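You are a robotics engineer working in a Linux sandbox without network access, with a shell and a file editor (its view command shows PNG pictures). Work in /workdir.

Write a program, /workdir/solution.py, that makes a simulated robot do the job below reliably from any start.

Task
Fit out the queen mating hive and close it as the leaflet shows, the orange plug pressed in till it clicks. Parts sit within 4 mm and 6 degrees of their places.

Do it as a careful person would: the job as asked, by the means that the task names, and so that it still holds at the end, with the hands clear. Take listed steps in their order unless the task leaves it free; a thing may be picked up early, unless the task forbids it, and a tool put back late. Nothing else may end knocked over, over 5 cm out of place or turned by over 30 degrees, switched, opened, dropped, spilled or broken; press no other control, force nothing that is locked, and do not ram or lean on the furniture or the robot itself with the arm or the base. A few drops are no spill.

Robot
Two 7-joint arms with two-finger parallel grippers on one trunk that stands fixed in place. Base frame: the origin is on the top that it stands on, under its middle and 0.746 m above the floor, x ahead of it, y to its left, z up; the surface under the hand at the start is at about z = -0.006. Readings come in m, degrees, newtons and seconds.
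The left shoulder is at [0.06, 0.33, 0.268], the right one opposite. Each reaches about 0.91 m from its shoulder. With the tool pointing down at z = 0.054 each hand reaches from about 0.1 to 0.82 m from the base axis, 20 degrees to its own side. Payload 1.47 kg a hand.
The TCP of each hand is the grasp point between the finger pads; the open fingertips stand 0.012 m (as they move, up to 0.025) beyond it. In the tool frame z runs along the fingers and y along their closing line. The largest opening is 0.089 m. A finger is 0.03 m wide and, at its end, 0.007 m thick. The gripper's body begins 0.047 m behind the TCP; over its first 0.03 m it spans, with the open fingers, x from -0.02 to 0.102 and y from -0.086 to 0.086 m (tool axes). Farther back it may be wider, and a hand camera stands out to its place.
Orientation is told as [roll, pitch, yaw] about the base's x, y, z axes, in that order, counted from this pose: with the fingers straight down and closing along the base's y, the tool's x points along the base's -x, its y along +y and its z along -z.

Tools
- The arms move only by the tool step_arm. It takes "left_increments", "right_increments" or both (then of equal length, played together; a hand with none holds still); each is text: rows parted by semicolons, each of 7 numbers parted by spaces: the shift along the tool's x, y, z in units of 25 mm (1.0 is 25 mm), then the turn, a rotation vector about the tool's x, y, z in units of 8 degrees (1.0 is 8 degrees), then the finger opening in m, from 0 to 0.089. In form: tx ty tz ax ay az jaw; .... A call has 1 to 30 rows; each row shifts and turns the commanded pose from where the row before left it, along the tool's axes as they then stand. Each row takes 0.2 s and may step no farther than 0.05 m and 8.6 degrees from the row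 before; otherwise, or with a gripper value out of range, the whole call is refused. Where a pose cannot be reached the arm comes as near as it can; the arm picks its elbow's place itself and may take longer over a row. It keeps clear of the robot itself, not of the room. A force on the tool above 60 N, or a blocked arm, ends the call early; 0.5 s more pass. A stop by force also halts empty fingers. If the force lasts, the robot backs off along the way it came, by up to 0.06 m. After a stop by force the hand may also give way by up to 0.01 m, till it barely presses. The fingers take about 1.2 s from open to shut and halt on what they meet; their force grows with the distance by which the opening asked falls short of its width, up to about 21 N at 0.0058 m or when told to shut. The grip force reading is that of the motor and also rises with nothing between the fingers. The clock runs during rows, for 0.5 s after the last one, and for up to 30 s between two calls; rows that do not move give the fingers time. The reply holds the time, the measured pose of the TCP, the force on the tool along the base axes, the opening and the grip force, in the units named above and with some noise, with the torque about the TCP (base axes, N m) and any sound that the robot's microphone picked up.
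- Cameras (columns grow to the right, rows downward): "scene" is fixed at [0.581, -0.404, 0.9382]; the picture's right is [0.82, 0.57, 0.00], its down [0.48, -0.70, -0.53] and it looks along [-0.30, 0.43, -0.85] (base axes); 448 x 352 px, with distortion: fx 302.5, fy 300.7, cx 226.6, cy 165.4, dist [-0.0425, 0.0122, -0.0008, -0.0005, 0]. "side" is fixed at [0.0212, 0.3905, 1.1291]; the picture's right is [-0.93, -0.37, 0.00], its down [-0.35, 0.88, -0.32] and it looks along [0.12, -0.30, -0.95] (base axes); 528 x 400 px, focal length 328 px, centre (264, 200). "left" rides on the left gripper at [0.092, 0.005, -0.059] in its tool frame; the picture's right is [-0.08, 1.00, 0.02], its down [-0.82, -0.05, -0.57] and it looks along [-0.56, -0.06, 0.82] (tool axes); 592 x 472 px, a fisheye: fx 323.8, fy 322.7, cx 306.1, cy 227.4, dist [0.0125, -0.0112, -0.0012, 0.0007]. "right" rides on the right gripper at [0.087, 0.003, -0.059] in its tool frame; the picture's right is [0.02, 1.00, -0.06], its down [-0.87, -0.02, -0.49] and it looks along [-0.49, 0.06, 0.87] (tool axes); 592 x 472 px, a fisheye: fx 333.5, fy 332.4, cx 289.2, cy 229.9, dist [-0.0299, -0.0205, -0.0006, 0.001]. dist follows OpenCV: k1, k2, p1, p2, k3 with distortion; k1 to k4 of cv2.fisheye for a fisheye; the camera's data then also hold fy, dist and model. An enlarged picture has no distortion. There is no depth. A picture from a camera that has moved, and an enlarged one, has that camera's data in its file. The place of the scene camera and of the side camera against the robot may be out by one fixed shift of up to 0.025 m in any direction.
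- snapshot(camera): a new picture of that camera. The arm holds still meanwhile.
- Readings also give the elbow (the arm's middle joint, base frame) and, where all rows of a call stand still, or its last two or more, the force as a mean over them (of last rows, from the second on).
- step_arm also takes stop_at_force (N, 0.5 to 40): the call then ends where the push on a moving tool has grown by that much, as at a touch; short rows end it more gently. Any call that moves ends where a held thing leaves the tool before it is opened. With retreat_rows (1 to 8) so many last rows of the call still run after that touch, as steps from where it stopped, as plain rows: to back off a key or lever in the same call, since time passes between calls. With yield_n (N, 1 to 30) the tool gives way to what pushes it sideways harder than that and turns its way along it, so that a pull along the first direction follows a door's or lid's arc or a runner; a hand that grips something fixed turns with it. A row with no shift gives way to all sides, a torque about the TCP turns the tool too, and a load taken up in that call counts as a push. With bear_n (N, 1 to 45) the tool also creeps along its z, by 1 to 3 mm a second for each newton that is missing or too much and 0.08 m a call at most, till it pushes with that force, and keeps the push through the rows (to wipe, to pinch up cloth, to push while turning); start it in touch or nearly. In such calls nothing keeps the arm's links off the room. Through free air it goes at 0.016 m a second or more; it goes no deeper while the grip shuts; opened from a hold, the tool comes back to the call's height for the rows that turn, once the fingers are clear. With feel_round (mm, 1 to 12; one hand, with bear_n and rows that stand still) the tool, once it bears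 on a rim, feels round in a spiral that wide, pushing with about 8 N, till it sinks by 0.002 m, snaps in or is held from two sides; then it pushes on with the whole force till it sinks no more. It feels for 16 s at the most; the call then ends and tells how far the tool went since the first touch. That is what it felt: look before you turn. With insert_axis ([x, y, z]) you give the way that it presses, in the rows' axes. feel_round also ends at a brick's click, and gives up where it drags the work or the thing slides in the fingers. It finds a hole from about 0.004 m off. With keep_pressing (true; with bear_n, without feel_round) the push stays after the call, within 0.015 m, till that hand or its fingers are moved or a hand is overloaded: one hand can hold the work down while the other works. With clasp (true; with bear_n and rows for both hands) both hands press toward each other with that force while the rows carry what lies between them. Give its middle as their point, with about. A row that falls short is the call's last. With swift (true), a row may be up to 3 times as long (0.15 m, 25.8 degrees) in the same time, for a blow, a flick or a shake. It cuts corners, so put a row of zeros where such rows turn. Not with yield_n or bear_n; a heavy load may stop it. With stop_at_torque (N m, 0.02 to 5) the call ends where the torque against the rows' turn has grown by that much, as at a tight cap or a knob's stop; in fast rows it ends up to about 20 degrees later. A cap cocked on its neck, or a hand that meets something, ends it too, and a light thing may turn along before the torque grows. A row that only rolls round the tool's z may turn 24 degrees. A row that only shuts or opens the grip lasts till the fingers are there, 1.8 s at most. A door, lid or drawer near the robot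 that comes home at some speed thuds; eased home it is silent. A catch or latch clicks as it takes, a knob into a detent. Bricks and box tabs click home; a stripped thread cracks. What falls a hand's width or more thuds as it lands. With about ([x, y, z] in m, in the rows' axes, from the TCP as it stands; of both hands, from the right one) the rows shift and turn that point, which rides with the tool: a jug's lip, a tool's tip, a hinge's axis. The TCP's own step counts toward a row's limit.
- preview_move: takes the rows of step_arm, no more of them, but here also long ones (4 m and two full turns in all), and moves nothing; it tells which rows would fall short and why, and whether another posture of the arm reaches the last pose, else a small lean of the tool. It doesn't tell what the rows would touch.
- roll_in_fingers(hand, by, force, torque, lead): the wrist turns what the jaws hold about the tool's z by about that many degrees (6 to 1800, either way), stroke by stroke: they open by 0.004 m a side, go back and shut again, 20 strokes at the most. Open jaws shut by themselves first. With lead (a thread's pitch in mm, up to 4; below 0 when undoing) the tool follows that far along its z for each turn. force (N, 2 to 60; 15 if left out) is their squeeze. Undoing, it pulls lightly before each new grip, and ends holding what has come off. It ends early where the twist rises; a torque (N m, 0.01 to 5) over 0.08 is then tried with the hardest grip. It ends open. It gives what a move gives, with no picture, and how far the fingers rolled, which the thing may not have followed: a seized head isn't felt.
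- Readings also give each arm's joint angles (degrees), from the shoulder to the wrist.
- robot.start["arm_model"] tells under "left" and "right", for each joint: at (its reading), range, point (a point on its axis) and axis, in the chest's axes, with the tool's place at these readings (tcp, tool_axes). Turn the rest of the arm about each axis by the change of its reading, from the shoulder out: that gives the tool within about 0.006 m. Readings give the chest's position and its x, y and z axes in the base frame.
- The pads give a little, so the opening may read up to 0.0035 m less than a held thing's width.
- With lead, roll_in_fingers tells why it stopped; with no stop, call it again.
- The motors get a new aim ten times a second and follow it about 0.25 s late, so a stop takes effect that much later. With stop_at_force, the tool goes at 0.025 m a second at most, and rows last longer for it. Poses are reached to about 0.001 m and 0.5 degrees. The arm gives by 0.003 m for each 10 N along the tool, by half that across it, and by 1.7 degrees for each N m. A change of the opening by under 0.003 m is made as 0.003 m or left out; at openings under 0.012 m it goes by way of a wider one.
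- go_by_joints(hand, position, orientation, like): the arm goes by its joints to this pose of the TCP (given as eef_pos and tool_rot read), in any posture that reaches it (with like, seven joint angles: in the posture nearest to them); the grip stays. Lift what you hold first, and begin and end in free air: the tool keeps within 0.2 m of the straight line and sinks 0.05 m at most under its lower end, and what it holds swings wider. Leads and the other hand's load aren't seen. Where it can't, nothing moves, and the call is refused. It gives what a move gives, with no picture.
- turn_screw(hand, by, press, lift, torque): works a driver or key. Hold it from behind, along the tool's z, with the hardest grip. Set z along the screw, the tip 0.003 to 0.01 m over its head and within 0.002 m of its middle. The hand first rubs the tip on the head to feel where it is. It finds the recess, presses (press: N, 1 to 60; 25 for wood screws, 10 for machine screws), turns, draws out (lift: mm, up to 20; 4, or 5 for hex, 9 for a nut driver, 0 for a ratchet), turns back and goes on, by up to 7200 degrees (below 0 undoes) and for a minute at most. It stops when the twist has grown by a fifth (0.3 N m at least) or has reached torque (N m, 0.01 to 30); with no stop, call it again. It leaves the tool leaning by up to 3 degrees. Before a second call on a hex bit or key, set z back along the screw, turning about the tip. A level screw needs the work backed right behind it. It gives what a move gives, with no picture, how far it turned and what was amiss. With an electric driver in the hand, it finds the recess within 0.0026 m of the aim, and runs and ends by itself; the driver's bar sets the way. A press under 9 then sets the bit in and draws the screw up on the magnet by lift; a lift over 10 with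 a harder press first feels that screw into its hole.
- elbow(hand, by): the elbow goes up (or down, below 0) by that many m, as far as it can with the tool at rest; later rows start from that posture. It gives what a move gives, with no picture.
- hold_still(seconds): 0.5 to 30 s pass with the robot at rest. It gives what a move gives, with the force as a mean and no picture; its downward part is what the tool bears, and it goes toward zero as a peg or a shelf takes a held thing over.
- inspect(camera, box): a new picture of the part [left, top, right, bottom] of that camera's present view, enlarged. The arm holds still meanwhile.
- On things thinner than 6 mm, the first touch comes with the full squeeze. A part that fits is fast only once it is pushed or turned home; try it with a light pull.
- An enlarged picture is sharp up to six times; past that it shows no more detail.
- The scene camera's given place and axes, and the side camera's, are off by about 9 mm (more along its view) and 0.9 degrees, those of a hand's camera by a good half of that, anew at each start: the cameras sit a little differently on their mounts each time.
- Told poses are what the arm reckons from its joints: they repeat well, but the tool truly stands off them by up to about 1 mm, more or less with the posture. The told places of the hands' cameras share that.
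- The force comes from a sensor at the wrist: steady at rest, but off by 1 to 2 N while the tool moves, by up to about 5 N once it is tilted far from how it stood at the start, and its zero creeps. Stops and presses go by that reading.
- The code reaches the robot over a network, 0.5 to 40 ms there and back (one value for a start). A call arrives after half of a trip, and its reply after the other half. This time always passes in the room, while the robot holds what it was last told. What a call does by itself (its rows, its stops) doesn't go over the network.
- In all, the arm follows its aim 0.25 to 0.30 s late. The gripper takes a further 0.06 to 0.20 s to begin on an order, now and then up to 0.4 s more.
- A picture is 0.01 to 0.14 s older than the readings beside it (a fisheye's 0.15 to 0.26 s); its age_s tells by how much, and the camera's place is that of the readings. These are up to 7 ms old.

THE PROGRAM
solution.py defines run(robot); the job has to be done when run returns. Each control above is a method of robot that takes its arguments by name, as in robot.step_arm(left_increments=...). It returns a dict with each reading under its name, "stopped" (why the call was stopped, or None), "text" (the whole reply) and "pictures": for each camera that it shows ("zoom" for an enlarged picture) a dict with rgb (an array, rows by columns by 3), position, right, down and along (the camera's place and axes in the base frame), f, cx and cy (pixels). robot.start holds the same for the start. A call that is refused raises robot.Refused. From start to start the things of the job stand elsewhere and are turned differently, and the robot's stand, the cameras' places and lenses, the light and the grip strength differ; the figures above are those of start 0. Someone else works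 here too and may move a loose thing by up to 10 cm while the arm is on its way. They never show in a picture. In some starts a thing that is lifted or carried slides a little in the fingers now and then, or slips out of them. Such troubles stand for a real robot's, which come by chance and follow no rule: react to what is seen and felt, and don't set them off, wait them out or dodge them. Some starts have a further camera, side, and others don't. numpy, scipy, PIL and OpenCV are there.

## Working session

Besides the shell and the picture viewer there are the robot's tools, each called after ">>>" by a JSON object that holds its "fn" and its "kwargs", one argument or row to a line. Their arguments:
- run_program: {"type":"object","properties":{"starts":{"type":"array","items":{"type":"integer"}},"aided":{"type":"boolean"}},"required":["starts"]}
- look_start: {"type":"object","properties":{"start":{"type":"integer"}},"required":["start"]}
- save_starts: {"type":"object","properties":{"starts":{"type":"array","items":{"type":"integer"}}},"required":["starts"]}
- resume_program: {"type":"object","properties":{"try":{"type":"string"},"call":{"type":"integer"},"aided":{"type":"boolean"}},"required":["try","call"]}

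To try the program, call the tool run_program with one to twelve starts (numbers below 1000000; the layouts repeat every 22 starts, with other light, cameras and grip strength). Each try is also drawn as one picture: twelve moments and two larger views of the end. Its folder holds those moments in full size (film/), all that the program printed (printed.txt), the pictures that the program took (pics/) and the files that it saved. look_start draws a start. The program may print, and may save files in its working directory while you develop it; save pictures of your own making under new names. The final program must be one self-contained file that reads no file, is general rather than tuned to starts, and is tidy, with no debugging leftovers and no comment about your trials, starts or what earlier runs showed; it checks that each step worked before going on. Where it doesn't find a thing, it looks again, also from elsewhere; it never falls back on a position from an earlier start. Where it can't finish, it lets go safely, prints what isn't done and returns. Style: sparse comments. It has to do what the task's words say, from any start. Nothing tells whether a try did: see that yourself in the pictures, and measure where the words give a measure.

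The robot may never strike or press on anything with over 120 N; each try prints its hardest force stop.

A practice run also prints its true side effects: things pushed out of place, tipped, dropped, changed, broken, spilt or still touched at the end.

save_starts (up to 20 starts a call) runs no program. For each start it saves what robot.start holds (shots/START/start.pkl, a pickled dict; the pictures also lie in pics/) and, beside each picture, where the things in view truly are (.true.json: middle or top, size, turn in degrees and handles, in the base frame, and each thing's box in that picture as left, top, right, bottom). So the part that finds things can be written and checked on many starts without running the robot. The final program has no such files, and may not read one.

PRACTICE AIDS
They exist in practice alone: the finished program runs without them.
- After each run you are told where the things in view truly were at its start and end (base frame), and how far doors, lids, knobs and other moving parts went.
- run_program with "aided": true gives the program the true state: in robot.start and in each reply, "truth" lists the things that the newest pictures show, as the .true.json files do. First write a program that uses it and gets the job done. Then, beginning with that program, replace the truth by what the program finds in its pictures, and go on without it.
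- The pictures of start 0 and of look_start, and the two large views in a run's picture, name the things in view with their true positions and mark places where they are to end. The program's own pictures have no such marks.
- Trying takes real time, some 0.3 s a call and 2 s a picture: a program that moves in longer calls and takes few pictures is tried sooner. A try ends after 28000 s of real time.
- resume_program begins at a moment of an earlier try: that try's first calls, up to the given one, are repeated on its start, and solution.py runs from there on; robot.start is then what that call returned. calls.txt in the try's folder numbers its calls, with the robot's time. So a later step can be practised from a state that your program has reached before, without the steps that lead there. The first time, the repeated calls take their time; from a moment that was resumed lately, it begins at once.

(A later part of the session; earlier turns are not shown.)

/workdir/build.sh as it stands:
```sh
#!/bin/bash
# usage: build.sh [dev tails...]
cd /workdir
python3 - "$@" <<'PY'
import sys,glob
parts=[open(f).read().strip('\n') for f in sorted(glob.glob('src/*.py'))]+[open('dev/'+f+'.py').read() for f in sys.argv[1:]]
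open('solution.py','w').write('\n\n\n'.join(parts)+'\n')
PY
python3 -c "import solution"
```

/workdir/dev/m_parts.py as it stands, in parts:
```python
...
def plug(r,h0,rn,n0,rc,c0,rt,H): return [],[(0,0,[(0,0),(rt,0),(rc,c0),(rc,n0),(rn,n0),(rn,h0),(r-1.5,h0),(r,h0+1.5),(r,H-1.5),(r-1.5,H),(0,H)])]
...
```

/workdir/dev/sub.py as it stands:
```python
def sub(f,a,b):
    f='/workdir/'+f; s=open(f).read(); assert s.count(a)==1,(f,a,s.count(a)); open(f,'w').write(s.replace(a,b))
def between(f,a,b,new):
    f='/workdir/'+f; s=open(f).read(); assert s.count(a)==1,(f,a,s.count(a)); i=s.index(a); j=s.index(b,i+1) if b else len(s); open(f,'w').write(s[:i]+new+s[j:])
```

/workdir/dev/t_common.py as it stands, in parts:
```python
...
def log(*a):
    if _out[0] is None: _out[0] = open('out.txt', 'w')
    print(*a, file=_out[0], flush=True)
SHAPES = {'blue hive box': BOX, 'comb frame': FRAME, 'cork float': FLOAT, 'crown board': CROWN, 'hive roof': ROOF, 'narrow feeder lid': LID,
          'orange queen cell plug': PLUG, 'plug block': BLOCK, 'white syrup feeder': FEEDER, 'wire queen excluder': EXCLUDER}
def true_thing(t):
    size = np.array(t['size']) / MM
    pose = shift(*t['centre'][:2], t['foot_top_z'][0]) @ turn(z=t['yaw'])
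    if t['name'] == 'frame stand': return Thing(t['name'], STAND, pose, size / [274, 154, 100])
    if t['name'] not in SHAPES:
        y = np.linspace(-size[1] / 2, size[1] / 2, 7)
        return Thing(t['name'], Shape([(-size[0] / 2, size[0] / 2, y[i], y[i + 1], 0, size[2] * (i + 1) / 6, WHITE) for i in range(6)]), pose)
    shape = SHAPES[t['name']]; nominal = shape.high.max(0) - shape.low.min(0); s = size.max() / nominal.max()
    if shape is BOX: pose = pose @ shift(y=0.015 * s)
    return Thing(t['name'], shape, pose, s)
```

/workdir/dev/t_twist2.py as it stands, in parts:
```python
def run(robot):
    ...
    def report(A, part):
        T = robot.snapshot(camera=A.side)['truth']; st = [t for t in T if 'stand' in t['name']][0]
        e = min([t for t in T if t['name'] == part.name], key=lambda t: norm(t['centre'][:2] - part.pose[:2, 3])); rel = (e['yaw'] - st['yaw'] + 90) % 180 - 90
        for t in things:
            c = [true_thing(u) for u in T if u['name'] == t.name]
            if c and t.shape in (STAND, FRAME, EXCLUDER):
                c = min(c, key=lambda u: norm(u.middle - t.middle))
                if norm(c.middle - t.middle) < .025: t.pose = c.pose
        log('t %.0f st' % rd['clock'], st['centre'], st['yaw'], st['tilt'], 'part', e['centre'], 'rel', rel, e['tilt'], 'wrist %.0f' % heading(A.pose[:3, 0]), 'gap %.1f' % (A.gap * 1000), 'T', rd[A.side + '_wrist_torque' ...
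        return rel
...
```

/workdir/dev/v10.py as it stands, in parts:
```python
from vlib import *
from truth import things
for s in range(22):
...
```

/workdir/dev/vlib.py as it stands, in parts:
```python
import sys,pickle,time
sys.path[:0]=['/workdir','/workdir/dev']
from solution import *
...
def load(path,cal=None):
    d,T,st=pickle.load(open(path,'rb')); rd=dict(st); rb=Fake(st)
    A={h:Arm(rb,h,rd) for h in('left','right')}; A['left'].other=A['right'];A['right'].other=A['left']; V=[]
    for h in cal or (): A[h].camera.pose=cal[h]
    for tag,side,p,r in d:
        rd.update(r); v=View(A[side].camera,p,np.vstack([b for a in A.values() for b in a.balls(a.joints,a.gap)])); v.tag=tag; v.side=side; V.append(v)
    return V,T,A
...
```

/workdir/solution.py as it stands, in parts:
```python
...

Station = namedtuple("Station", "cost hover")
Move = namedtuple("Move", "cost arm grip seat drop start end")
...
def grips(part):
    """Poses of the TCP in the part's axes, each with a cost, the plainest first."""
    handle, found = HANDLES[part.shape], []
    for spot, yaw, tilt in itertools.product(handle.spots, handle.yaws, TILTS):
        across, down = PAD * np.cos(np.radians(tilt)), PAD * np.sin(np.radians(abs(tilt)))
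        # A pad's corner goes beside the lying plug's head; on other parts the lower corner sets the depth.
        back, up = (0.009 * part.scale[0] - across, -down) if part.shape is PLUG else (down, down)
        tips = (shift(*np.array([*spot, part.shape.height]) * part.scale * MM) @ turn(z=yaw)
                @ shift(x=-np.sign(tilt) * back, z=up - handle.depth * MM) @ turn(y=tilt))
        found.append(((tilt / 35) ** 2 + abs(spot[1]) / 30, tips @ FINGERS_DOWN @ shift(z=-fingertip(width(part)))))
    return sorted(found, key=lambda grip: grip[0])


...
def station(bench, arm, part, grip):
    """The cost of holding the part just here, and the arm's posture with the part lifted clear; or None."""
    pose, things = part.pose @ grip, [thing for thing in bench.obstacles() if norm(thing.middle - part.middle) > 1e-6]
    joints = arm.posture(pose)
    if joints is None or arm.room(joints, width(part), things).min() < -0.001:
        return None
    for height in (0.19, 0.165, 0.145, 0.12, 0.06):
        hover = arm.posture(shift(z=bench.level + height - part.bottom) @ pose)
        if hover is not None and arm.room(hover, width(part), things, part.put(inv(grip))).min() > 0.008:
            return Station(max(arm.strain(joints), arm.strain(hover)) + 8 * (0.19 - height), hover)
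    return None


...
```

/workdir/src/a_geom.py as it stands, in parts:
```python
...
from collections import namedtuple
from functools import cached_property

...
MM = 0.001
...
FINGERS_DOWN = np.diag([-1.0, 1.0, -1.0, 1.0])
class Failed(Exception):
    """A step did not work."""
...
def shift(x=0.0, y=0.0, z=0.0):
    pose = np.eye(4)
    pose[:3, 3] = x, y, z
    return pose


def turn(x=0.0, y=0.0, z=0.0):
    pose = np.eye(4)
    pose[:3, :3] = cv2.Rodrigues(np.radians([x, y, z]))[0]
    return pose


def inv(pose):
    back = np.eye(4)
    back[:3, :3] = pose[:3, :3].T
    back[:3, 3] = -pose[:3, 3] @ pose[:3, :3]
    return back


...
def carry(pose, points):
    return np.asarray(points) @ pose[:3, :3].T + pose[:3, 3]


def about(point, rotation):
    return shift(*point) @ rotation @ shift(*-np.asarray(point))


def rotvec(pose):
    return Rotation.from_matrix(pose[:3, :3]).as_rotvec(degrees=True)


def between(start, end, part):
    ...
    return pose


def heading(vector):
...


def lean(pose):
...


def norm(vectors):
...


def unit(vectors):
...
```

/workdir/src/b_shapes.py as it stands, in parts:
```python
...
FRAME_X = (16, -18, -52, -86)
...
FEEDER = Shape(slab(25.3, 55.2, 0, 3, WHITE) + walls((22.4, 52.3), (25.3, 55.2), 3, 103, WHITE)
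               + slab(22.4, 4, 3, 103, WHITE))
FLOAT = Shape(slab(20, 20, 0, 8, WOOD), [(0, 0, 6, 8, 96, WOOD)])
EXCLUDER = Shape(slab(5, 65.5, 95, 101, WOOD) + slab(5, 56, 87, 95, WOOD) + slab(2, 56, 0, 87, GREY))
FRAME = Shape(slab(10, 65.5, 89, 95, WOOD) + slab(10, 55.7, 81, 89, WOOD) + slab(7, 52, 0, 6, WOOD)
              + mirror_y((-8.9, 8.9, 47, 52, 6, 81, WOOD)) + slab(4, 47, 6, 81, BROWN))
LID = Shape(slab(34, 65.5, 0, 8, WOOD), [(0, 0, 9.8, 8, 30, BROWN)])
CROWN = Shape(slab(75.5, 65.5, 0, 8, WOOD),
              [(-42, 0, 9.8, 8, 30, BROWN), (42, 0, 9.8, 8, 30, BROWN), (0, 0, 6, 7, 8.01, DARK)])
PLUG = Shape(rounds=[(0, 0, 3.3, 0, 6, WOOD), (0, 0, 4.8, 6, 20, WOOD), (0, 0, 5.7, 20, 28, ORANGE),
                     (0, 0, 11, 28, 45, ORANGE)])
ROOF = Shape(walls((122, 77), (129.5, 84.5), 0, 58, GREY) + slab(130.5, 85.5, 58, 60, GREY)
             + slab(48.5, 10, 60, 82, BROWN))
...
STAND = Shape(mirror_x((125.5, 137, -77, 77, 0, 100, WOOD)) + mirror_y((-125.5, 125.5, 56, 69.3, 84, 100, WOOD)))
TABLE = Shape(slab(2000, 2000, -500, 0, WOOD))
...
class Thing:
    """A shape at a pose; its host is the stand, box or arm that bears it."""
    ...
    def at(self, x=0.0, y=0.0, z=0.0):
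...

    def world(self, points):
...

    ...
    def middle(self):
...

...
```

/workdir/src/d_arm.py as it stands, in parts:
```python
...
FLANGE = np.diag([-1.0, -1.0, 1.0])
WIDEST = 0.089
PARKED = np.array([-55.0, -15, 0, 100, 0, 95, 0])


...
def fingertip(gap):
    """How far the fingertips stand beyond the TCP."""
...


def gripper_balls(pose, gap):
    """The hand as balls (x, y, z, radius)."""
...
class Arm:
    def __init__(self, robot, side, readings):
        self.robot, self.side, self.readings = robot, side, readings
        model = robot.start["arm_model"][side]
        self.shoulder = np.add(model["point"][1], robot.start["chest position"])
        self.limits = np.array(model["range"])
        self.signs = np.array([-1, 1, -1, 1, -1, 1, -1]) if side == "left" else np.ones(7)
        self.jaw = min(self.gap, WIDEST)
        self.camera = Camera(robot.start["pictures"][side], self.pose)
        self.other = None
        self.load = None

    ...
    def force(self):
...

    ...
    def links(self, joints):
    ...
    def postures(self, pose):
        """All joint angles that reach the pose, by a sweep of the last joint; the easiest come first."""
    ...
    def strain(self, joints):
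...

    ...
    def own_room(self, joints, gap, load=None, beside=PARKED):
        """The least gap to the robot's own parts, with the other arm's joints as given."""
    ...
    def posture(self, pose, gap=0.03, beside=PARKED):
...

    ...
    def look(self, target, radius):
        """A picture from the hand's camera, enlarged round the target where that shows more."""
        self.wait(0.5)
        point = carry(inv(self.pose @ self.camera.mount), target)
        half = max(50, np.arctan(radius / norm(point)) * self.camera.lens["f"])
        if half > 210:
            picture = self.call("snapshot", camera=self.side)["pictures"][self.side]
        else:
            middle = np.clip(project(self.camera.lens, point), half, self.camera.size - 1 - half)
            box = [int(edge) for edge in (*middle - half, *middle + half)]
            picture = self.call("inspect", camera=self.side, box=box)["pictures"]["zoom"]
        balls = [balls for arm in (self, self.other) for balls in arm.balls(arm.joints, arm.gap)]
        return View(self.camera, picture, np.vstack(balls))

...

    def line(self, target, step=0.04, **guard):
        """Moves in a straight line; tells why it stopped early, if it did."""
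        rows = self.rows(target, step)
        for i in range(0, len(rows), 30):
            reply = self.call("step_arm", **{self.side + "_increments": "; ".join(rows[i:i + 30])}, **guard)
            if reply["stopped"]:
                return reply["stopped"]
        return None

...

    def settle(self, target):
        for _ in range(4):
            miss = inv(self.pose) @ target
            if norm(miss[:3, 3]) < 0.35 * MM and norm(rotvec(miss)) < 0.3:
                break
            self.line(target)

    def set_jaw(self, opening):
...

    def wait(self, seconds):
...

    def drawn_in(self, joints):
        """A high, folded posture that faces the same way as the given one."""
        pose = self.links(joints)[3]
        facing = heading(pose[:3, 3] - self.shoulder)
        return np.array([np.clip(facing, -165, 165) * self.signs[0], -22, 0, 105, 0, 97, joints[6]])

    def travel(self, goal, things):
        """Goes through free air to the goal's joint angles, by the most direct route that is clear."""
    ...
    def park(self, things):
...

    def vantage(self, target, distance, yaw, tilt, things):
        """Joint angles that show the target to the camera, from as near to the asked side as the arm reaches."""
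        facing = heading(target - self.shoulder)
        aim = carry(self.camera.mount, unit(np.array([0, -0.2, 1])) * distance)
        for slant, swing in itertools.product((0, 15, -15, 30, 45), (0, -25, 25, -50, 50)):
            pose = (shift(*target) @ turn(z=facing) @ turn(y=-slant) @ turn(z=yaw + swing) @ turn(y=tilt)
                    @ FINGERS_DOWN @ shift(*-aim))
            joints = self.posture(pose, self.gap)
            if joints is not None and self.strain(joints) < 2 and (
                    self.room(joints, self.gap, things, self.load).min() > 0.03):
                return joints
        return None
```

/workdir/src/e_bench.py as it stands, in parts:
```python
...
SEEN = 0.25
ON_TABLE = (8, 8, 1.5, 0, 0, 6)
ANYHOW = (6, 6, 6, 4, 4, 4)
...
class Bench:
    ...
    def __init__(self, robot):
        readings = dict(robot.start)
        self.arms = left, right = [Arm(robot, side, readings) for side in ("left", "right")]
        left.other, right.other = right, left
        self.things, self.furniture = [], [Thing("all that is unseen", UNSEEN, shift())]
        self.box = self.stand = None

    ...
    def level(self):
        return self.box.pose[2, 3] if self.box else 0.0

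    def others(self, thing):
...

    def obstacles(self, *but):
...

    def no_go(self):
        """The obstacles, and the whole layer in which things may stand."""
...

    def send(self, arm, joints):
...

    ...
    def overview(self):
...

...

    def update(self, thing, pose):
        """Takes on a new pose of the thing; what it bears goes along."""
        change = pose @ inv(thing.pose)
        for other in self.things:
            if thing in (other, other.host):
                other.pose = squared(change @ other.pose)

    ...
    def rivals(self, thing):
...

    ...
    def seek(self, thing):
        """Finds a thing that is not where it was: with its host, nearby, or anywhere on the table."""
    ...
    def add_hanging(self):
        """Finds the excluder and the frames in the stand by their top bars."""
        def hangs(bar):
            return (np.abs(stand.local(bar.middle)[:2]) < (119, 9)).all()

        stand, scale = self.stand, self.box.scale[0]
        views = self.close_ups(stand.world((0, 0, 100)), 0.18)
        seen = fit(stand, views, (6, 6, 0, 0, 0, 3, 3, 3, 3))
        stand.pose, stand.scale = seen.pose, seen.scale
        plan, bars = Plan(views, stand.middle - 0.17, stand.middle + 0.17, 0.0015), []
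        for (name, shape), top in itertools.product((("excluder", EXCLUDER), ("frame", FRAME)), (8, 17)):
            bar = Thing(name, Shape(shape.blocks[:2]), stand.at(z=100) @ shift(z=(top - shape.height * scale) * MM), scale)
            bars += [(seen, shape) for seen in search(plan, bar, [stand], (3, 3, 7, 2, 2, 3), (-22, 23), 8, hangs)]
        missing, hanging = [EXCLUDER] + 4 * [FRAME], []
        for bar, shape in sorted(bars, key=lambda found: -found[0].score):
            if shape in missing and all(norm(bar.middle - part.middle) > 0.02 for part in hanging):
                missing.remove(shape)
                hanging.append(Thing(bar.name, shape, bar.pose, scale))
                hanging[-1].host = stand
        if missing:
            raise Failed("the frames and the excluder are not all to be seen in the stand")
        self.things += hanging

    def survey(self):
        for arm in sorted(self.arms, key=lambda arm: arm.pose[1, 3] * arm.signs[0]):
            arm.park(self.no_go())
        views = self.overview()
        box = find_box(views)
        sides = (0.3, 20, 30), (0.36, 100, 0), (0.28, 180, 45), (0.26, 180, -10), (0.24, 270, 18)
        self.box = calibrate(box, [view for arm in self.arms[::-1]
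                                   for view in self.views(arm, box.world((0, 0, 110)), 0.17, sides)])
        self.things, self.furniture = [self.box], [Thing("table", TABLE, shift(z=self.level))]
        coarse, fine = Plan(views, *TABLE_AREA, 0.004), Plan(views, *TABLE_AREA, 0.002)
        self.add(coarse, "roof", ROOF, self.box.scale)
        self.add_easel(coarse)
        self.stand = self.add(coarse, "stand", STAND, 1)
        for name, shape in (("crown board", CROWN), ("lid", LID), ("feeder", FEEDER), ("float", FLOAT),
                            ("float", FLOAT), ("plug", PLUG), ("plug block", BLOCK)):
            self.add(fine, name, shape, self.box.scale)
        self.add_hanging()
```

```bash
cd /workdir && cat > src/f_plan.py <<'EOF'
# ---------------------------------------------------------------- choosing how to take a part

# Where the fingers go: spots on the top, turns of the closing line from y, width and depths of the grip (mm).
Handle = namedtuple("Handle", "spots yaws width depths")
BAR_SPOTS = (0, 0), (0, 30), (0, -30)
HANDLES = {
    FEEDER: Handle([(0, 0)], (0, 180), 8, (24, 16)),
    FLOAT: Handle([(0, 0)], range(0, 360, 90), 12, (16, 12)),
    EXCLUDER: Handle(BAR_SPOTS, (90, 270), 10, (9, 5)),
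    FRAME: Handle(BAR_SPOTS, (90, 270), 20, (9, 5)),
    LID: Handle([(0, 0)], range(0, 360, 45), 19.6, (17,)),
    CROWN: Handle([(42, 0), (-42, 0)], (90, 270), 19.6, (17,)),
    PLUG: Handle([(0, 0)], (0, 180), 22, (6,)),
    ROOF: Handle([(0, 0)], (0, 180), 20, (17,)),
}
TILTS = (0, 15, -15, 30, -30, 45, -45, 60, 90, -90)
PAD = 0.015
OPEN = 0.06

Station = namedtuple("Station", "cost hover")
Move = namedtuple("Move", "cost arm grip start host seat drop end")


def width(part):
    return HANDLES[part.shape].width * part.scale[0] * MM


def release_gap(part):
    return max(width(part) + 0.004, 0.014)


def grips(part):
    """Poses of the TCP in the part's axes, each with a cost."""
    handle = HANDLES[part.shape]
    for spot, yaw, tilt, depth in itertools.product(handle.spots, handle.yaws, TILTS, handle.depths):
        across, down = PAD * np.cos(np.radians(tilt)), PAD * np.sin(np.radians(abs(tilt)))
        # A pad's corner goes beside the lying plug's head; on other parts the lower corner sets the depth.
        back, up = (0.009 * part.scale[0] - across, -down) if part.shape is PLUG else (down, down)
        tips = (shift(*np.array([*spot, part.shape.height]) * part.scale * MM) @ turn(z=yaw)
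                @ shift(x=-np.sign(tilt) * back, z=up - depth * MM) @ turn(y=tilt))
        cost = abs(spot[1]) / 30 + 3 * (1 - depth / handle.depths[0])
        yield cost, tips @ FINGERS_DOWN @ shift(z=-fingertip(width(part)))


def backed(pose, distance):
    return shift(z=distance / 2) @ pose @ shift(z=-distance / 2)


def slant(pose):
    return lean(pose @ FINGERS_DOWN)


def hand_fits(pose, gap, things):
    balls = np.vstack([gripper_balls(backed(pose, distance), gap) for distance in (0, 0.015, 0.04)])
    return all((thing.distance(balls[:, :3]) > 1.1 * balls[:, 3]).all() for thing in things)


def station(arm, part, grip, things, level):
    """The cost of holding the part just here, and the arm's posture with the part lifted clear; or None."""
    pose = part.pose @ grip
    joints = arm.posture(pose)
    if joints is None or pose[2, 0] < -0.55 or arm.room(joints, width(part), things).min() < -0.001:
        return None
    for height in (0.19, 0.165, 0.145, 0.12, 0.06):
        hover = arm.posture(shift(z=max(level + height - part.bottom, 0.03)) @ pose, OPEN)
        if hover is not None and arm.room(hover, OPEN, things, part.put(inv(grip))).min() > 0.008:
            return Station(max(arm.strain(joints), arm.strain(hover)) + 8 * (0.19 - height), hover)
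    return None


def best_move(bench, part, host, seats):
    """The easiest way to bring the part to one of the seats, which are poses in the host's axes; or None."""
    things, held = bench.obstacles(part), part.host in bench.arms
    holds = [(0, inv(part.host.load.pose))] if held else list(grips(part))

    @cache
    def starts(hold):
        if held:
            return {part.host: Station(0, None)}
        grip = holds[hold][1]
        arms = bench.arms if hand_fits(part.pose @ grip, width(part) + 0.01, things + [part]) else ()
        return {arm: start for arm in arms if (start := station(arm, part, grip, things, bench.level))}

    options = sorted((cost + (slant(part.pose @ grip) / 90) ** 2 + (slant(seat @ grip) / 35) ** 2, hold, i)
                     for hold, (cost, grip) in enumerate(holds) for i, seat in enumerate(seats)
                     if slant(part.pose @ grip) < 80 and slant(seat @ grip) < 65)
    best = None
    for cost, hold, i in options:
        if (best and best.cost < cost + 0.1) or not starts(hold):
            continue
        grip, goal = holds[hold][1], host.pose @ seats[i]
        drops = (drop for drop in np.arange(20) * MM if hand_fits(shift(z=drop) @ goal @ grip, release_gap(part), things))
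        for drop, (arm, start) in itertools.product(itertools.islice(drops, 1), starts(hold).items()):
            end = station(arm, part.put(shift(z=drop) @ goal), grip, things, bench.level)
            if end:
                move = Move(cost + start.cost + end.cost + 60 * drop, arm, grip, start.hover,
                            host, seats[i], drop, end.hover)
                best = move if not best or move.cost < best.cost else best
    return best


def free_seats(bench, part):
    """Poses in which the part lies as it does now on the emptiest spots of the table, in the table's axes."""
    spots = np.array(list(itertools.product(np.arange(0.25, 0.56, 0.02), np.arange(-0.55, 0.56, 0.02), [0.01])))
    room = np.min([thing.distance(spots) for thing in bench.rivals(part)], 0)
    centred = shift(*-part.middle[:2], -part.bottom) @ part.pose
    for _ in range(4):
        spot = spots[room.argmax()]
        if room.max() > part.radius + 0.01:
            yield from (shift(*spot[:2]) @ turn(z=yaw) @ centred for yaw in range(0, 360, 45))
        room[norm(spots - spot) < 0.15] = 0


def plan_move(bench, part, seats):
    """A move to a seat in the box or, where that is awkward, to a spot from which it will be easy."""
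    best = best_move(bench, part, bench.box, seats)
    lowest = best.cost if best else np.inf
    for seat in free_seats(bench, part) if part.host is None else ():
        if lowest < 2.8:
            break
        with bench.imagining(part, bench.table.pose @ seat):
            second = best_move(bench, part, bench.box, seats)
        first = second and second.cost + 1 < lowest and best_move(bench, part, bench.table, [seat])
        if first and first.cost / 2 + second.cost + 1 < lowest:
            best, lowest = first, first.cost / 2 + second.cost + 1
    if not best:
        raise Failed(f"no grip brings the {part.name} to its place")
    return best
EOF
cat > src/g_hand.py <<'EOF'
# ---------------------------------------------------------------- handling parts

IN_FINGERS = (6, 1, 6, 1.5, 8, 1.5)
NUDGES = (0, 0), (0, 1), (0, -1), (1, 0), (-1, 0), (0, 2), (0, -2), (2, 0), (-2, 0)


class Lost(Failed):
    def __init__(self, thing):
        super().__init__(f"the {thing.name} is not where it was")
        self.thing = thing


def take(bench, part, move):
    arm, hanging = move.arm, part.host is bench.stand
    bench.send(arm, move.start)
    for jaw in (OPEN, width(part) + 0.01):
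        if not bench.track(part, [arm.look(part.middle, part.radius + 0.02)], ANYHOW if part.host else ON_TABLE):
            raise Lost(part)
        arm.jaw = jaw
        near = backed(part.pose @ move.grip, HANDLES[part.shape].depths[0] * MM + 0.025)
        arm.line(near, 0.02)
    arm.settle(near)
    if arm.feel(part.pose @ move.grip, 5, 0.004):
        raise Failed(f"the fingers met something beside the {part.name}")
    arm.settle(part.pose @ move.grip)
    unladen = arm.weigh()
    arm.set_jaw(0)
    if not -0.004 < arm.gap - width(part) < 0.003:
        raise Failed(f"the fingers missed the {part.name}")
    arm.load, part.host = part.put(inv(move.grip)), arm
    if hanging:
        work_loose(bench, arm, part, unladen)
    else:
        arm.feel(shift(z=0.015) @ arm.pose, 8, 0.004)
    arm.rise(arm.links(move.start)[3][2, 3] - arm.pose[2, 3], 0.015)


def work_loose(bench, arm, part, unladen):
    """Draws a part out of the stand. Where the rails pinch it, the stand's own weight strips it off bit by bit."""
    clear = shift(z=bench.stand.at(z=100)[2, 3] + 0.005 - part.bottom) @ arm.pose
    while arm.feel(clear, 2.5, 0.003):
        for _ in range(60):
            if unladen - arm.weigh(10) < 2:
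                break
        else:
            raise Failed(f"the {part.name} is stuck in the stand")


def sight(bench, arm, part, eye):
    """Looks how the part sits in the fingers, and tells whether the box is in view too."""
    part.pose = arm.pose @ arm.load.pose
    view = eye.look(bench.box.world((0, 0, 140)), 0.2)
    if bench.track(part, [view], IN_FINGERS, arm.pose @ shift(z=0.015)):
        arm.load = part.put(inv(arm.pose) @ part.pose)
    return bench.track(bench.box, [view], (5, 5, 0.5, 0, 0, 2))


def put(bench, part, move, stages):
    """Lowers the part into its seat, looking and correcting at each of the stages: heights above the seat."""
    def aim(height, nudge=(0, 0)):
        return shift(z=height) @ move.host.at(*nudge) @ move.seat @ inv(arm.load.pose)

    def height():
        return arm.pose[2, 3] - aim(0)[2, 3]

    arm = eye = move.arm
    bench.send(arm, move.end)
    if move.host is bench.box and not sight(bench, arm, part, eye):
        eye = bench.onlooker(arm.other, part)
        if not sight(bench, arm, part, eye):
            raise Lost(bench.box)
    arm.line(aim(max(height(), stages[0])))
    arm.line(aim(min(height(), stages[0] + 0.02)), 0.015)
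    arm.feel(aim(stages[0]), 4, 0.004)
    for stage, below in zip(stages, [*stages[1:], move.drop]):
        for nudge in NUDGES:
            if move.host is bench.box:
                sight(bench, arm, part, eye)
            arm.settle(aim(stage, nudge))
            if not arm.feel(aim(below or -0.0015, nudge), 3, 0.0025) or height() < below + 0.002:
                break
            arm.line(aim(stage, nudge), 0.005)
        else:
            raise Failed(f"the {part.name} does not go in")
    part.pose, part.host = move.host.pose @ move.seat, bench.box if move.host is bench.box else None
    arm.load = None
    arm.set_jaw(release_gap(part))
    arm.rise(0.035, 0.005)
    arm.jaw = OPEN
    arm.line(backed(arm.pose, 0.04), 0.02)


def seated(bench, arm, part, seats):
    """Looks whether the part sits in one of the seats."""
    views = [arm.look(part.middle, part.radius + 0.04)]
    bench.track(bench.box, views, (5, 5, 0.5, 0, 0, 2))
    if not bench.track(part, views, (4, 4, 12, 4, 4, 4)):
        raise Lost(part)
    return in_seat(bench, part, seats)


def in_seat(bench, part, seats):
    places = (part.put(bench.box.pose @ seat) for seat in seats)
    return any(norm(place.middle - part.middle) < 0.0035 and norm(rotvec(inv(place.pose) @ part.pose)) < 5
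               for place in places)
EOF
cat > src/h_job.py <<'EOF'
# ---------------------------------------------------------------- the job

# Each part's place in the box (mm), the turn after which it looks the same, and the heights to look from.
Step = namedtuple("Step", "name place symmetry stages")
STEPS = [
    Step("feeder", (75, 0, 12.8), 180, (120,)),
    Step("float", (75, 28.2, 15.8), 90, (116,)),
    Step("float", (75, -28.2, 15.8), 90, (116,)),
    Step("excluder", (41, 0, 13), 180, (120, 21)),
    *(Step("frame", (x, 0, 19), 180, (114, 21)) for x in FRAME_X),
    Step("lid", (76.2, 0, 118), 180, (11,)),
    Step("crown board", (-34.7, 0, 118), 180, (13,)),
    Step("plug", (-34.7, 0, 106), 30, (24,)),
    Step("roof", (0, 0, 96), 180, (36,)),
]


def back_off(bench):
    """Frees the hands after a mishap, and lifts them clear."""
    for arm in bench.arms:
        if arm.load and arm.gap < 0.002:
            part = next(thing for thing in bench.things if thing.host is arm)
            part.pose, part.host, arm.load = shift(*arm.pose[:2, 3], bench.level), None, None
        if not arm.load and arm.jaw == 0:
            arm.set_jaw(max(arm.gap + 0.006, 0.014))
        hand = arm.balls(arm.joints, arm.gap, arm.load)[0]
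        lacking = bench.level + 0.15 - (hand[:, 2] - hand[:, 3]).min()
        if lacking > 0:
            arm.feel(shift(z=lacking) @ arm.pose, 6, 0.005)
        if not arm.load:
            arm.set_jaw(OPEN)


def fit_part(bench, step):
    part = next(thing for thing in bench.things if thing.name == step.name and thing.host is not bench.box)
    scale = bench.box.scale[0] * MM
    seats = [shift(*np.multiply(step.place, scale)) @ turn(z=yaw) for yaw in range(0, 360, step.symmetry)]
    lost = None
    for _ in range(6):
        try:
            if lost:
                bench.seek(lost)
                lost = None
            if in_seat(bench, part, seats):
                return part
            move = plan_move(bench, part, seats)
            if part.host is not move.arm:
                take(bench, part, move)
            put(bench, part, move, np.multiply(step.stages, scale) if move.host is bench.box else [0.01])
            if move.host is bench.box and seated(bench, move.arm, part, seats):
                return part
        except Failed as trouble:
            print(f"{step.name}: {trouble}")
            back_off(bench)
            lost = trouble.thing if isinstance(trouble, Lost) else lost or (part.host not in bench.arms and part)
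    raise Failed(f"the {step.name} could not be put in its place")


def press_plug(bench, plug):
    """Presses the plug home with the shut fingers."""
    top = shift(*plug.world((0, 0, PLUG.height)))
    poses = [top @ turn(z=yaw) @ shift(x=-PAD * np.sin(np.radians(tilt)), z=PAD * np.sin(np.radians(tilt)))
             @ turn(y=tilt) @ FINGERS_DOWN @ shift(z=-fingertip(0)) for tilt in (0, 15, 30) for yaw in range(0, 360, 30)]
    options = [(arm.strain(joints) + slant(pose) / 10, arm, pose, joints) for pose in poses for arm in bench.arms
               if hand_fits(shift(z=-0.012) @ pose, 0, bench.obstacles(plug))
               and (joints := arm.posture(shift(z=0.04) @ pose)) is not None]
    _, arm, pose, joints = min(options, key=lambda option: option[0])
    bench.send(arm, joints)
    arm.set_jaw(0)
    arm.settle(shift(z=0.008) @ pose)
    unladen = arm.weigh()
    arm.feel(shift(z=-0.012) @ pose, 3, 0.002)
    while arm.weigh() - unladen < 48 and arm.pose[2, 3] > pose[2, 3] - 0.03:
        arm.rise(-0.002, 0.001)
    arm.line(shift(z=0.04) @ pose, 0.01)
    arm.set_jaw(OPEN)


def run(robot):
    bench, done = Bench(robot), 0
    try:
        bench.survey()
        for step in STEPS:
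            part = fit_part(bench, step)
            if part.shape is PLUG:
                press_plug(bench, part)
            done += 1
    except Failed as trouble:
        print(f"Stopped: {trouble}. Not done: {', '.join(step.name for step in STEPS[done:])}.")
EOF
python3 - <<'EOF'
import sys; sys.path.insert(0,'/workdir/dev')
from sub import *
sub('src/a_geom.py','import cached_property','import cache, cached_property')
sub('src/a_geom.py','from functools','from contextlib import contextmanager\nfrom functools')
between('src/d_arm.py','    def line(self','    def settle(','''    def move(self, target, step, **guard):
        rows = self.rows(target, step)
        for i in range(0, len(rows), 30):
            reply = self.call("step_arm", **{self.side + "_increments": "; ".join(rows[i:i + 30])}, **guard)
            if reply["stopped"]:
                return reply["stopped"]
        return None

    def line(self, target, step=0.04):
        if stopped := self.move(target, step):
            raise Failed(stopped)

    def feel(self, target, force, step):
        """Moves gently in a straight line; tells whether a touch ended it early."""
        return bool(self.move(target, step, stop_at_force=force))

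    def rise(self, height, step):
        self.line(shift(z=height) @ self.pose, step)

''')
sub('src/d_arm.py','''    def drawn_in(self''','''    def weigh(self, seconds=0.5):
        self.wait(seconds)
        return self.force[2]

    def drawn_in(self''')
between('src/d_arm.py','    def vantage(',None,'''    def vantage(self, target, distance, yaw, tilt, things, beside=PARKED):
        """Joint angles that show the target to the camera, from as near to the asked side as the arm reaches."""
        facing = heading(target - self.shoulder)
        aim = carry(self.camera.mount, unit(np.array([0, -0.2, 1])) * distance)
        for outward, swing in itertools.product((0, 15, -15, 30, 45), (0, -25, 25, -50, 50)):
            pose = (shift(*target) @ turn(z=facing) @ turn(y=-outward) @ turn(z=yaw + swing) @ turn(y=tilt)
                    @ FINGERS_DOWN @ shift(*-aim))
            joints = self.posture(pose, self.gap, beside)
            if (joints is not None and self.strain(joints) < 2
                    and self.own_room(joints, self.gap, self.load, beside) > 0.02
                    and self.room(joints, self.gap, things, self.load).min() > 0.03):
                return joints
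        return None
''')
f='src/e_bench.py'
sub(f,'self.box = self.stand = None','self.table = self.box = self.stand = None')
sub(f,'''        self.things, self.furniture = [self.box], [Thing("table", TABLE, shift(z=self.level))]
''','''        self.table = Thing("table", TABLE, shift(z=self.box.pose[2, 3]))
        self.things, self.furniture = [self.box], [self.table]
''')
sub(f,'return self.box.pose[2, 3] if self.box else 0.0','return self.table.pose[2, 3] if self.table else 0.0')
sub(f,'''    def update(self''','''    def onlooker(self, arm, held):
        """Brings the free arm to where it sees the box under what the other one holds."""
        for distance, (yaw, tilt) in itertools.product((0.4, 0.5, 0.6, 0.75), ((0, -30), (180, 65), (90, 0), (270, 0))):
            things = self.no_go() + [held]
            joints = arm.vantage(self.box.world((0, 0, 140)), distance, yaw, tilt, things, arm.other.joints)
            if joints is not None:
                arm.travel(joints, things)
                break
        return arm

    @contextmanager
    def imagining(self, thing, pose):
        thing.pose, pose = pose, thing.pose
        yield
        thing.pose = pose

    def update(self''')
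sub(f,'''            arm.park(self.no_go())
        views = self.overview()''','''            arm.park(self.no_go())
        views = self.overview()''')
sub(f,'''        self.add_hanging()
''','''        self.add_hanging()
        for arm in self.arms:
            arm.set_jaw(OPEN)
''')
sub('src/f_plan.py','OPEN = 0.06\n','')
sub('src/d_arm.py','WIDEST = 0.089\n','WIDEST = 0.089\nOPEN = 0.06\n')
EOF
cat > dev/t_rec.py <<'EOF'
import traceback, base64, zlib
NAMES = {'box': 'blue hive box', 'frame': 'comb frame', 'float': 'cork float', 'crown board': 'crown board', 'roof': 'hive roof', 'lid': 'narrow feeder lid', 'stand': 'frame stand',
         'plug': 'orange queen cell plug', 'plug block': 'plug block', 'feeder': 'white syrup feeder', 'excluder': 'wire queen excluder'}
SHAPE_NAME = {v: k for k, v in list(globals().items()) if isinstance(v, Shape)}
D = dict(truth=[], views=[], fits=[], n=0, bench=None, calls=None)
RESUME = None; STOP_AFTER = 99; SKIP = ()
def pack(t): return (t.name, SHAPE_NAME.get(t.shape), t.pose.copy(), t.scale.copy())
def unpack(p): return Thing(p[0], globals()[p[1]], p[2], p[3])
def fmt(v, d=1): return '[' + ' '.join('%.*f' % (d, x) for x in v) + ']'
def truth_of(t, T=None):
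    c = t.world((t.shape.low.min(0) + t.shape.high.max(0)) / 2); T = [u for u in (D['truth'] if T is None else T) if u['name'] == NAMES.get(t.name)]
    return (min(T, key=lambda u: norm(c - u['centre'])) if T else None), c
def err(t, T=None):
    u, c = truth_of(t, T)
    if u is None: return '-'
    return '%s y%.1f t%.0f/%d' % (fmt((c - u['centre']) / MM), (heading(t.pose[:3, 0]) - u['yaw'] + 45) % 90 - 45, lean(t.pose), u['tilt'])
def now(): return '%4.0f #%d' % (D['bench'].arms[0].readings['clock'], D['n'])
_call = Arm.call
def call(self, control, **k):
    D['n'] += 1
    if D['calls'] is None: D['calls'] = open('moves.txt', 'w')
    try: r = _call(self, control, **k)
    except Failed as f:
        print(now(), self.side[0], control, 'FAILED', f, file=D['calls'], flush=True); log(now(), 'CALL FAILED', str(f)[:200]); raise
    if 'truth' in r and control in ('snapshot', 'inspect'): D['truth'] = r['truth']
    extra = [l for l in r['text'].split('\n') if not l.startswith(('left_', 'right_', 'clock', 'chest'))]
    print(now(), self.side[0], control, fmt(self.pose[:3, 3] / MM), fmt(self.force), 'gap %.1f' % (self.gap / MM), 'Tz %.2f' % r.get(self.side + '_wrist_torque', [0, 0, 0])[2], ' | '.join(extra)[:300], file=D['calls'], flush=True)
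    return r
Arm.call = call
_look = Arm.look
def look(self, target, radius):
    v = _look(self, target, radius); v.id = len(D['views'])
    D['views'].append(dict(n=D['n'], side=self.side, lens={k: x for k, x in v.lens.items() if k != 'rgb'}, truth=D['truth'], png=cv2.imencode('.jpg', v.lens['rgb'], [1, 97, 7, 0x111111])[1],
                           rd={k: x for k, x in self.readings.items() if k not in ('pictures', 'truth', 'text', 'arm_model')}))
    return v
Arm.look = look
def track(self, thing, views, spread, frame=None, _track=Bench.track):
    before = thing.put(thing.pose); D['fits'].append((pack(thing), [v.id for v in views], spread, [pack(o) for o in self.others(thing)], frame, thing.host in self.arms))
    ok = _track(self, thing, views, spread, frame); f = np.eye(4) if frame is None else frame
    log(now(), '  track', len(D['fits']) - 1, thing.name, 'held' * (thing.host in self.arms), '%.2f' % D['last'].score, 'd', fmt((D['last'].middle - before.middle) @ f[:3, :3] / MM), fmt(rotvec(D['last'].pose @ inv(before.pose)) @ f[:3, :3]), 'err', err(D['last']), '' if ok else 'NOT SEEN')
    return ok
Bench.track = track
_fit = fit
def fit(*a, **k):
    D['last'] = _fit(*a, **k); return D['last']
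_plan = plan_move
def plan_move(bench, part, seats):
    m = _plan(bench, part, seats); log(now(), 'PLAN', part.name, m.arm.side, 'to', m.host.name, 'slant %.0f/%.0f drop %.0f cost %.1f' % (slant(part.pose @ m.grip), slant(m.seat @ m.grip), m.drop / MM, m.cost)); return m
_print = print
def print(*a, **k):
    if 'file' not in k: log(now(), 'SAY', *a)
    _print(*a, **k)
def state(b):
    return dict(things=[pack(t) for t in b.things], hosts=[b.things.index(t.host) if t.host in b.things else None for t in b.things], furniture=[pack(t) for t in b.furniture], n=D['n'],
                cams=[(a.camera.lens, a.camera.size, a.camera.mount, a.camera.pose) for a in b.arms], model=b.arms[0].robot.start['arm_model'])
def restore(robot, S):
    robot.start.update(arm_model=S['model'], pictures={h: dict(c[0], rgb=np.zeros((472, 592, 3), np.uint8)) for h, c in zip(('left', 'right'), S['cams'])})
    b = _Bench(robot); b.things = [unpack(p) for p in S['things']]; b.furniture = [unpack(p) for p in S['furniture']]; D['n'] = S['n']
    for t, h in zip(b.things, S['hosts']): t.host = None if h is None else b.things[h]
    for a, c in zip(b.arms, S['cams']): a.camera.lens, a.camera.size, a.camera.mount, a.camera.pose = c
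    if b.things: b.table, b.box, b.stand = b.furniture[0], b.things[0], ([t for t in b.things if t.shape is STAND] + [None])[0]
    b.survey = lambda: None
    return b
_Bench = Bench
def Bench(robot):
    D['bench'] = restore(robot, pickle.loads(zlib.decompress(base64.b64decode(RESUME)))) if RESUME else _Bench(robot); return D['bench']
_fit_part = fit_part
def fit_part(bench, step):
    k = ALL_STEPS.index(step); pickle.dump(state(bench), open('state%d.pkl' % k, 'wb')); log(now(), 'STEP', k, step.name)
    if k == 0:
        T = [u for v in D['views'] for u in v['truth']]; log('scale %.4f level %.1f' % (bench.box.scale[0], bench.level / MM))
        for t in bench.things: log('   found', t.name, '%.2f' % t.score, err(t, T))
    if k >= STOP_AFTER: raise KeyboardInterrupt
    return _fit_part(bench, step)
ALL_STEPS = list(STEPS)
_run = run
def run(robot):
    STEPS[:] = [s for i, s in enumerate(ALL_STEPS) if i not in SKIP]
    try: _run(robot)
    except KeyboardInterrupt: pass
    except Exception: log(traceback.format_exc()); _print('CRASH')
    log(now(), 'END')
    pickle.dump(dict(views=D['views'], fits=D['fits'], state=state(D['bench'])), open('rec.pkl', 'wb'))
EOF
./build.sh t_common t_rec && python3 - <<'EOF'
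import sys; sys.path.insert(0,'/workdir/dev')
from sub import *
sub('dev/o_plan.py',"m=best_move(B,part,seats)","m=solution._plan(B,part,seats)")
sub('dev/o_plan.py',"from truth import","import solution\nfrom truth import")
sub('dev/o_plan.py',"B.furniture=[Thing('table',TABLE,shift(z=B.level))]+","B.table=Thing('table',TABLE,shift(z=B.box.pose[2,3])); B.furniture=[B.table]+")
sub('dev/o_plan.py',"'%s%d/%d/%.1f'%(m.arm.side[0],","'%s%d/%d/%.1f'%(m.arm.side[0]+'*'*(m.host is B.table),")
sub('dev/o_plan.py',"' '.join(out)","out[3],out[10]")
EOF
python3 dev/o_plan.py | tr '\n' ';'; python3 -c "
import pickle;d,T,st=pickle.load(open('/workdir/runs/015_start22/log.pkl','rb'));print(st.get('text','')[:300])"; head -c 700 runs/015_start22/calls.txt
```

```text
0 l0/12/0.8 l30/0/1.5 2s;clock: 0.0
left_eef_pos: [0.409, 0.2172, 0.2987]
left_tool_rot: [0.0, 0.0, 0.0]
left_contact_force: [0.0, 0.0, 0.0]
left_wrist_torque: [0.0, 0.0, 0.0]
left_finger_gap: 0.0887
left_grip_force: 0.2
left_joint angles: [30.7, -22.2, -10.7, 126.8, -4.2, 75.1, -158.1]
left_elbow: [0.011, 0.3711, 0.5591]
r
1 1.6 s go_by_joints
2 3.2 s go_by_joints
3 4.9 s go_by_joints
4 6.7 s go_by_joints
5 11.3 s go_by_joints
6 12.4 s hold_still
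7 12.4 s snapshot
8 15.0 s go_by_joints
9 17.5 s go_by_joints
10 18.5 s hold_still
11 18.5 s snapshot
12 20.0 s go_by_joints
13 21.1 s hold_still
14 21.1 s snapshot
15 22.6 s go_by_joints
16 23.6 s hold_still
17 23.6 s snapshot
18 25.8 s go_by_joints
19 28.0 s go_by_joints
20 29.0 s hold_still
21 29.0 s inspect
22 31.2 s go_by_joints
23 32.2 s hold_still
24 32.3 s inspect
25 34.8 s go_by_joints
26 37.3 s go_by_joints
27 38.4 s hold_still
28 38.4 s inspect
29 40.6 s go_by_joints
30 43.0 s go_by_joints
31 44.0 s hold_still
32 44.0 s inspect
33 47.0 s go_by_joints
34 48.Traceback (most recent call last):
  File "/workdir/dev/o_plan.py", line 21, in <module>
    m=solution._plan(B,part,seats)
  File "/workdir/solution.py", line 1112, in plan_move
    raise Failed(f"no grip brings the {part.name} to its place")
solution.Failed: no grip brings the orange queen cell plug to its place
```

```bash
cd /workdir && cat > dev/o_plug.py <<'EOF'
from o_plan import *
for s in [int(a) for a in sys.argv[1:]] or range(22):
    B=bench_of(s); out=[]; t0=time.time()
    for shape,p,step in STEPS[:11]:
        part=[t for t in B.things if t.shape is shape and t.host is not B.box][0]
        seats=[shift(*np.array(p)*B.box.scale*MM)@turn(z=a) for a in range(0,360,step)]
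        if shape is PLUG: break
        part.pose=B.box.pose@seats[0]; part.host=B.box
    for k in range(6):
        part.pose=about(part.middle,turn(z=60))@part.pose
        try: m=solution._plan(B,part,seats); out.append('%s%d/%.1f'%(m.arm.side[0]+'*'*(m.host is B.table),round(lean(m.grip@FINGERS_DOWN)),m.cost))
        except Failed: out.append('--')
    o=min(B.rivals(part),key=lambda t:t.distance(part.middle))
    print(s,part.middle[:2],o.name.split()[-1],'%.0f'%(o.distance(part.middle)*1000),' '.join(out),'%.0fs'%(time.time()-t0))
EOF
python3 dev/o_plug.py
```

```text
0 [0.39 0.19] box 54 l*90/0.2 l30/1.9 l*90/0.2 l*90/0.2 l*90/0.2 l30/1.5 3s
1 [ 0.54 -0.09] box 73 l*90/0.2 l*90/0.2 r30/1.6 -- l*90/0.2 -- 15s
2 [0.2  0.05] box 61 l30/1.5 l*90/0.5 l*90/0.3 l*90/0.3 l*90/0.5 l*90/0.3 5s
3 [ 0.12 -0.22] block 142 l*60/1.0 l*90/0.2 l*90/0.4 -- -- l*90/0.4 22s
4 [0.46 0.02] box 66 l30/2.0 -- r*90/0.0 r*90/0.0 -- r*90/0.6 19s
5 [0.38 0.26] roof 45 r*90/0.0 r*60/1.3 -- r*90/0.0 -- l30/1.9 20s
6 [0.16 0.21] block 161 l*60/1.1 r30/1.5 l30/2.0 l*90/3.0 l*90/3.0 r*60/1.5 29s
7 [0.53 0.06] box 64 l*90/0.2 l*90/0.2 l*90/0.2 l*90/0.2 l*90/0.2 l*90/0.2 3s
8 [ 0.19 -0.18] box 98 l30/1.5 r30/2.6 l*90/0.2 r30/2.3 l*90/0.2 l*90/0.2 2s
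9 [0.22 0.21] stand 158 l30/2.3 r30/1.6 r*90/0.0 r*90/0.0 l30/2.5 r*90/0.0 3s
10 [0.2  0.25] block 48 r*90/0.2 r*90/0.2 r*90/0.2 r*90/0.2 r*90/0.2 r30/1.3 4s
11 [0.2  0.48] block 121 l30/2.7 l30/1.7 l30/2.6 -- r*45/2.2 l30/1.6 13s
12 [0.47 0.17] box 37 -- -- -- l*60/1.1 -- -- 41s
13 [0.34 0.27] roof 48 r*90/0.0 -- r*90/0.0 r*90/0.0 l*60/1.8 r*90/0.0 14s
14 [ 0.53 -0.1 ] box 106 l*90/0.2 l*90/0.2 l*90/0.2 r30/2.1 l*90/0.2 l*90/0.2 3s
15 [0.12 0.19] block 182 r*90/0.6 r*90/0.1 l30/2.4 r30/1.4 l30/2.7 r30/1.4 10s
16 [0.25 0.32] block 82 r*90/0.2 r*90/0.2 r*90/0.2 r*90/0.2 l30/1.6 l30/2.5 2s
17 [0.28 0.2 ] block 81 l30/1.5 r*90/0.2 r*90/0.2 r*90/0.2 r*90/0.2 r*90/0.2 5s
18 [0.49 0.08] roof 62 l*90/0.2 l*90/0.2 r30/1.4 r30/1.9 l*90/0.2 l*90/0.2 2s
19 [0.25 0.43] roof 83 l30/1.7 l30/2.4 l*90/2.1 l*90/1.9 l*90/1.8 l*90/1.7 27s
20 [0.54 0.32] leaflet 35 -- r*60/1.0 -- -- -- -- 34s
21 [ 0.15 -0.02] box 103 l30/1.6 l*90/0.2 l*90/0.2 r30/1.7 l*90/0.2 l*90/0.2 3s
```

```bash
cd /workdir && cat > dev/o2.py <<'EOF'
from o_plan import *
for s,ks in ((1,(3,)),(3,(3,)),(4,(1,)),(11,(3,)),(12,(0,1)),(20,(0,))):
    B=bench_of(s)
    for shape,p,step in STEPS[:11]:
        part=[t for t in B.things if t.shape is shape and t.host is not B.box][0]
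        seats=[shift(*np.array(p)*B.box.scale*MM)@turn(z=a) for a in range(0,360,step)]
        if shape is PLUG: break
        part.pose=B.box.pose@seats[0]; part.host=B.box
    for k in range(6):
        part.pose=about(part.middle,turn(z=60))@part.pose
        if k not in ks: continue
        for c,g in grips(part):
            if slant(part.pose@g)>5: continue
            b=gripper_balls(part.pose@g,width(part)+.01)
            r=[(t.name.split()[-1],*(lambda d:(round(d.min()*1000),round(b[d.argmin(),3]*1000)))(t.distance(b[:,:3])-1.1*b[:,3])) for t in B.obstacles()]
            print(s,k,[x for x in r if x[1]<1],[(len(a.postures(part.pose@g)),a.posture(part.pose@g) is not None) for a in B.arms])
EOF
python3 dev/o2.py
```

```text
1 3 [('box', -27, 24), ('feeder', -14, 24)] [(177, True), (524, True)]
1 3 [('leaflet', -3, 24)] [(256, True), (555, True)]
3 3 [] [(587, True), (444, True)]
3 3 [] [(587, True), (522, True)]
4 1 [('leaflet', 0, 24)] [(601, True), (600, True)]
4 1 [('box', -30, 24), ('frame', -19, 24), ('frame', -12, 24), ('board', -7, 24)] [(577, True), (600, True)]
11 3 [] [(651, True), (0, False)]
11 3 [] [(651, True), (0, False)]
12 0 [('box', -10, 34), ('board', -3, 34)] [(709, True), (279, True)]
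12 0 [('box', -10, 34), ('board', -3, 34)] [(695, True), (279, True)]
12 1 [('box', -22, 24), ('frame', -6, 24), ('board', -14, 24)] [(676, True), (279, True)]
12 1 [('box', -15, 24), ('frame', -26, 24), ('board', -13, 12)] [(687, True), (197, True)]
20 0 [('leaflet', -25, 24)] [(645, True), (0, False)]
20 0 [] [(645, True), (0, False)]
```

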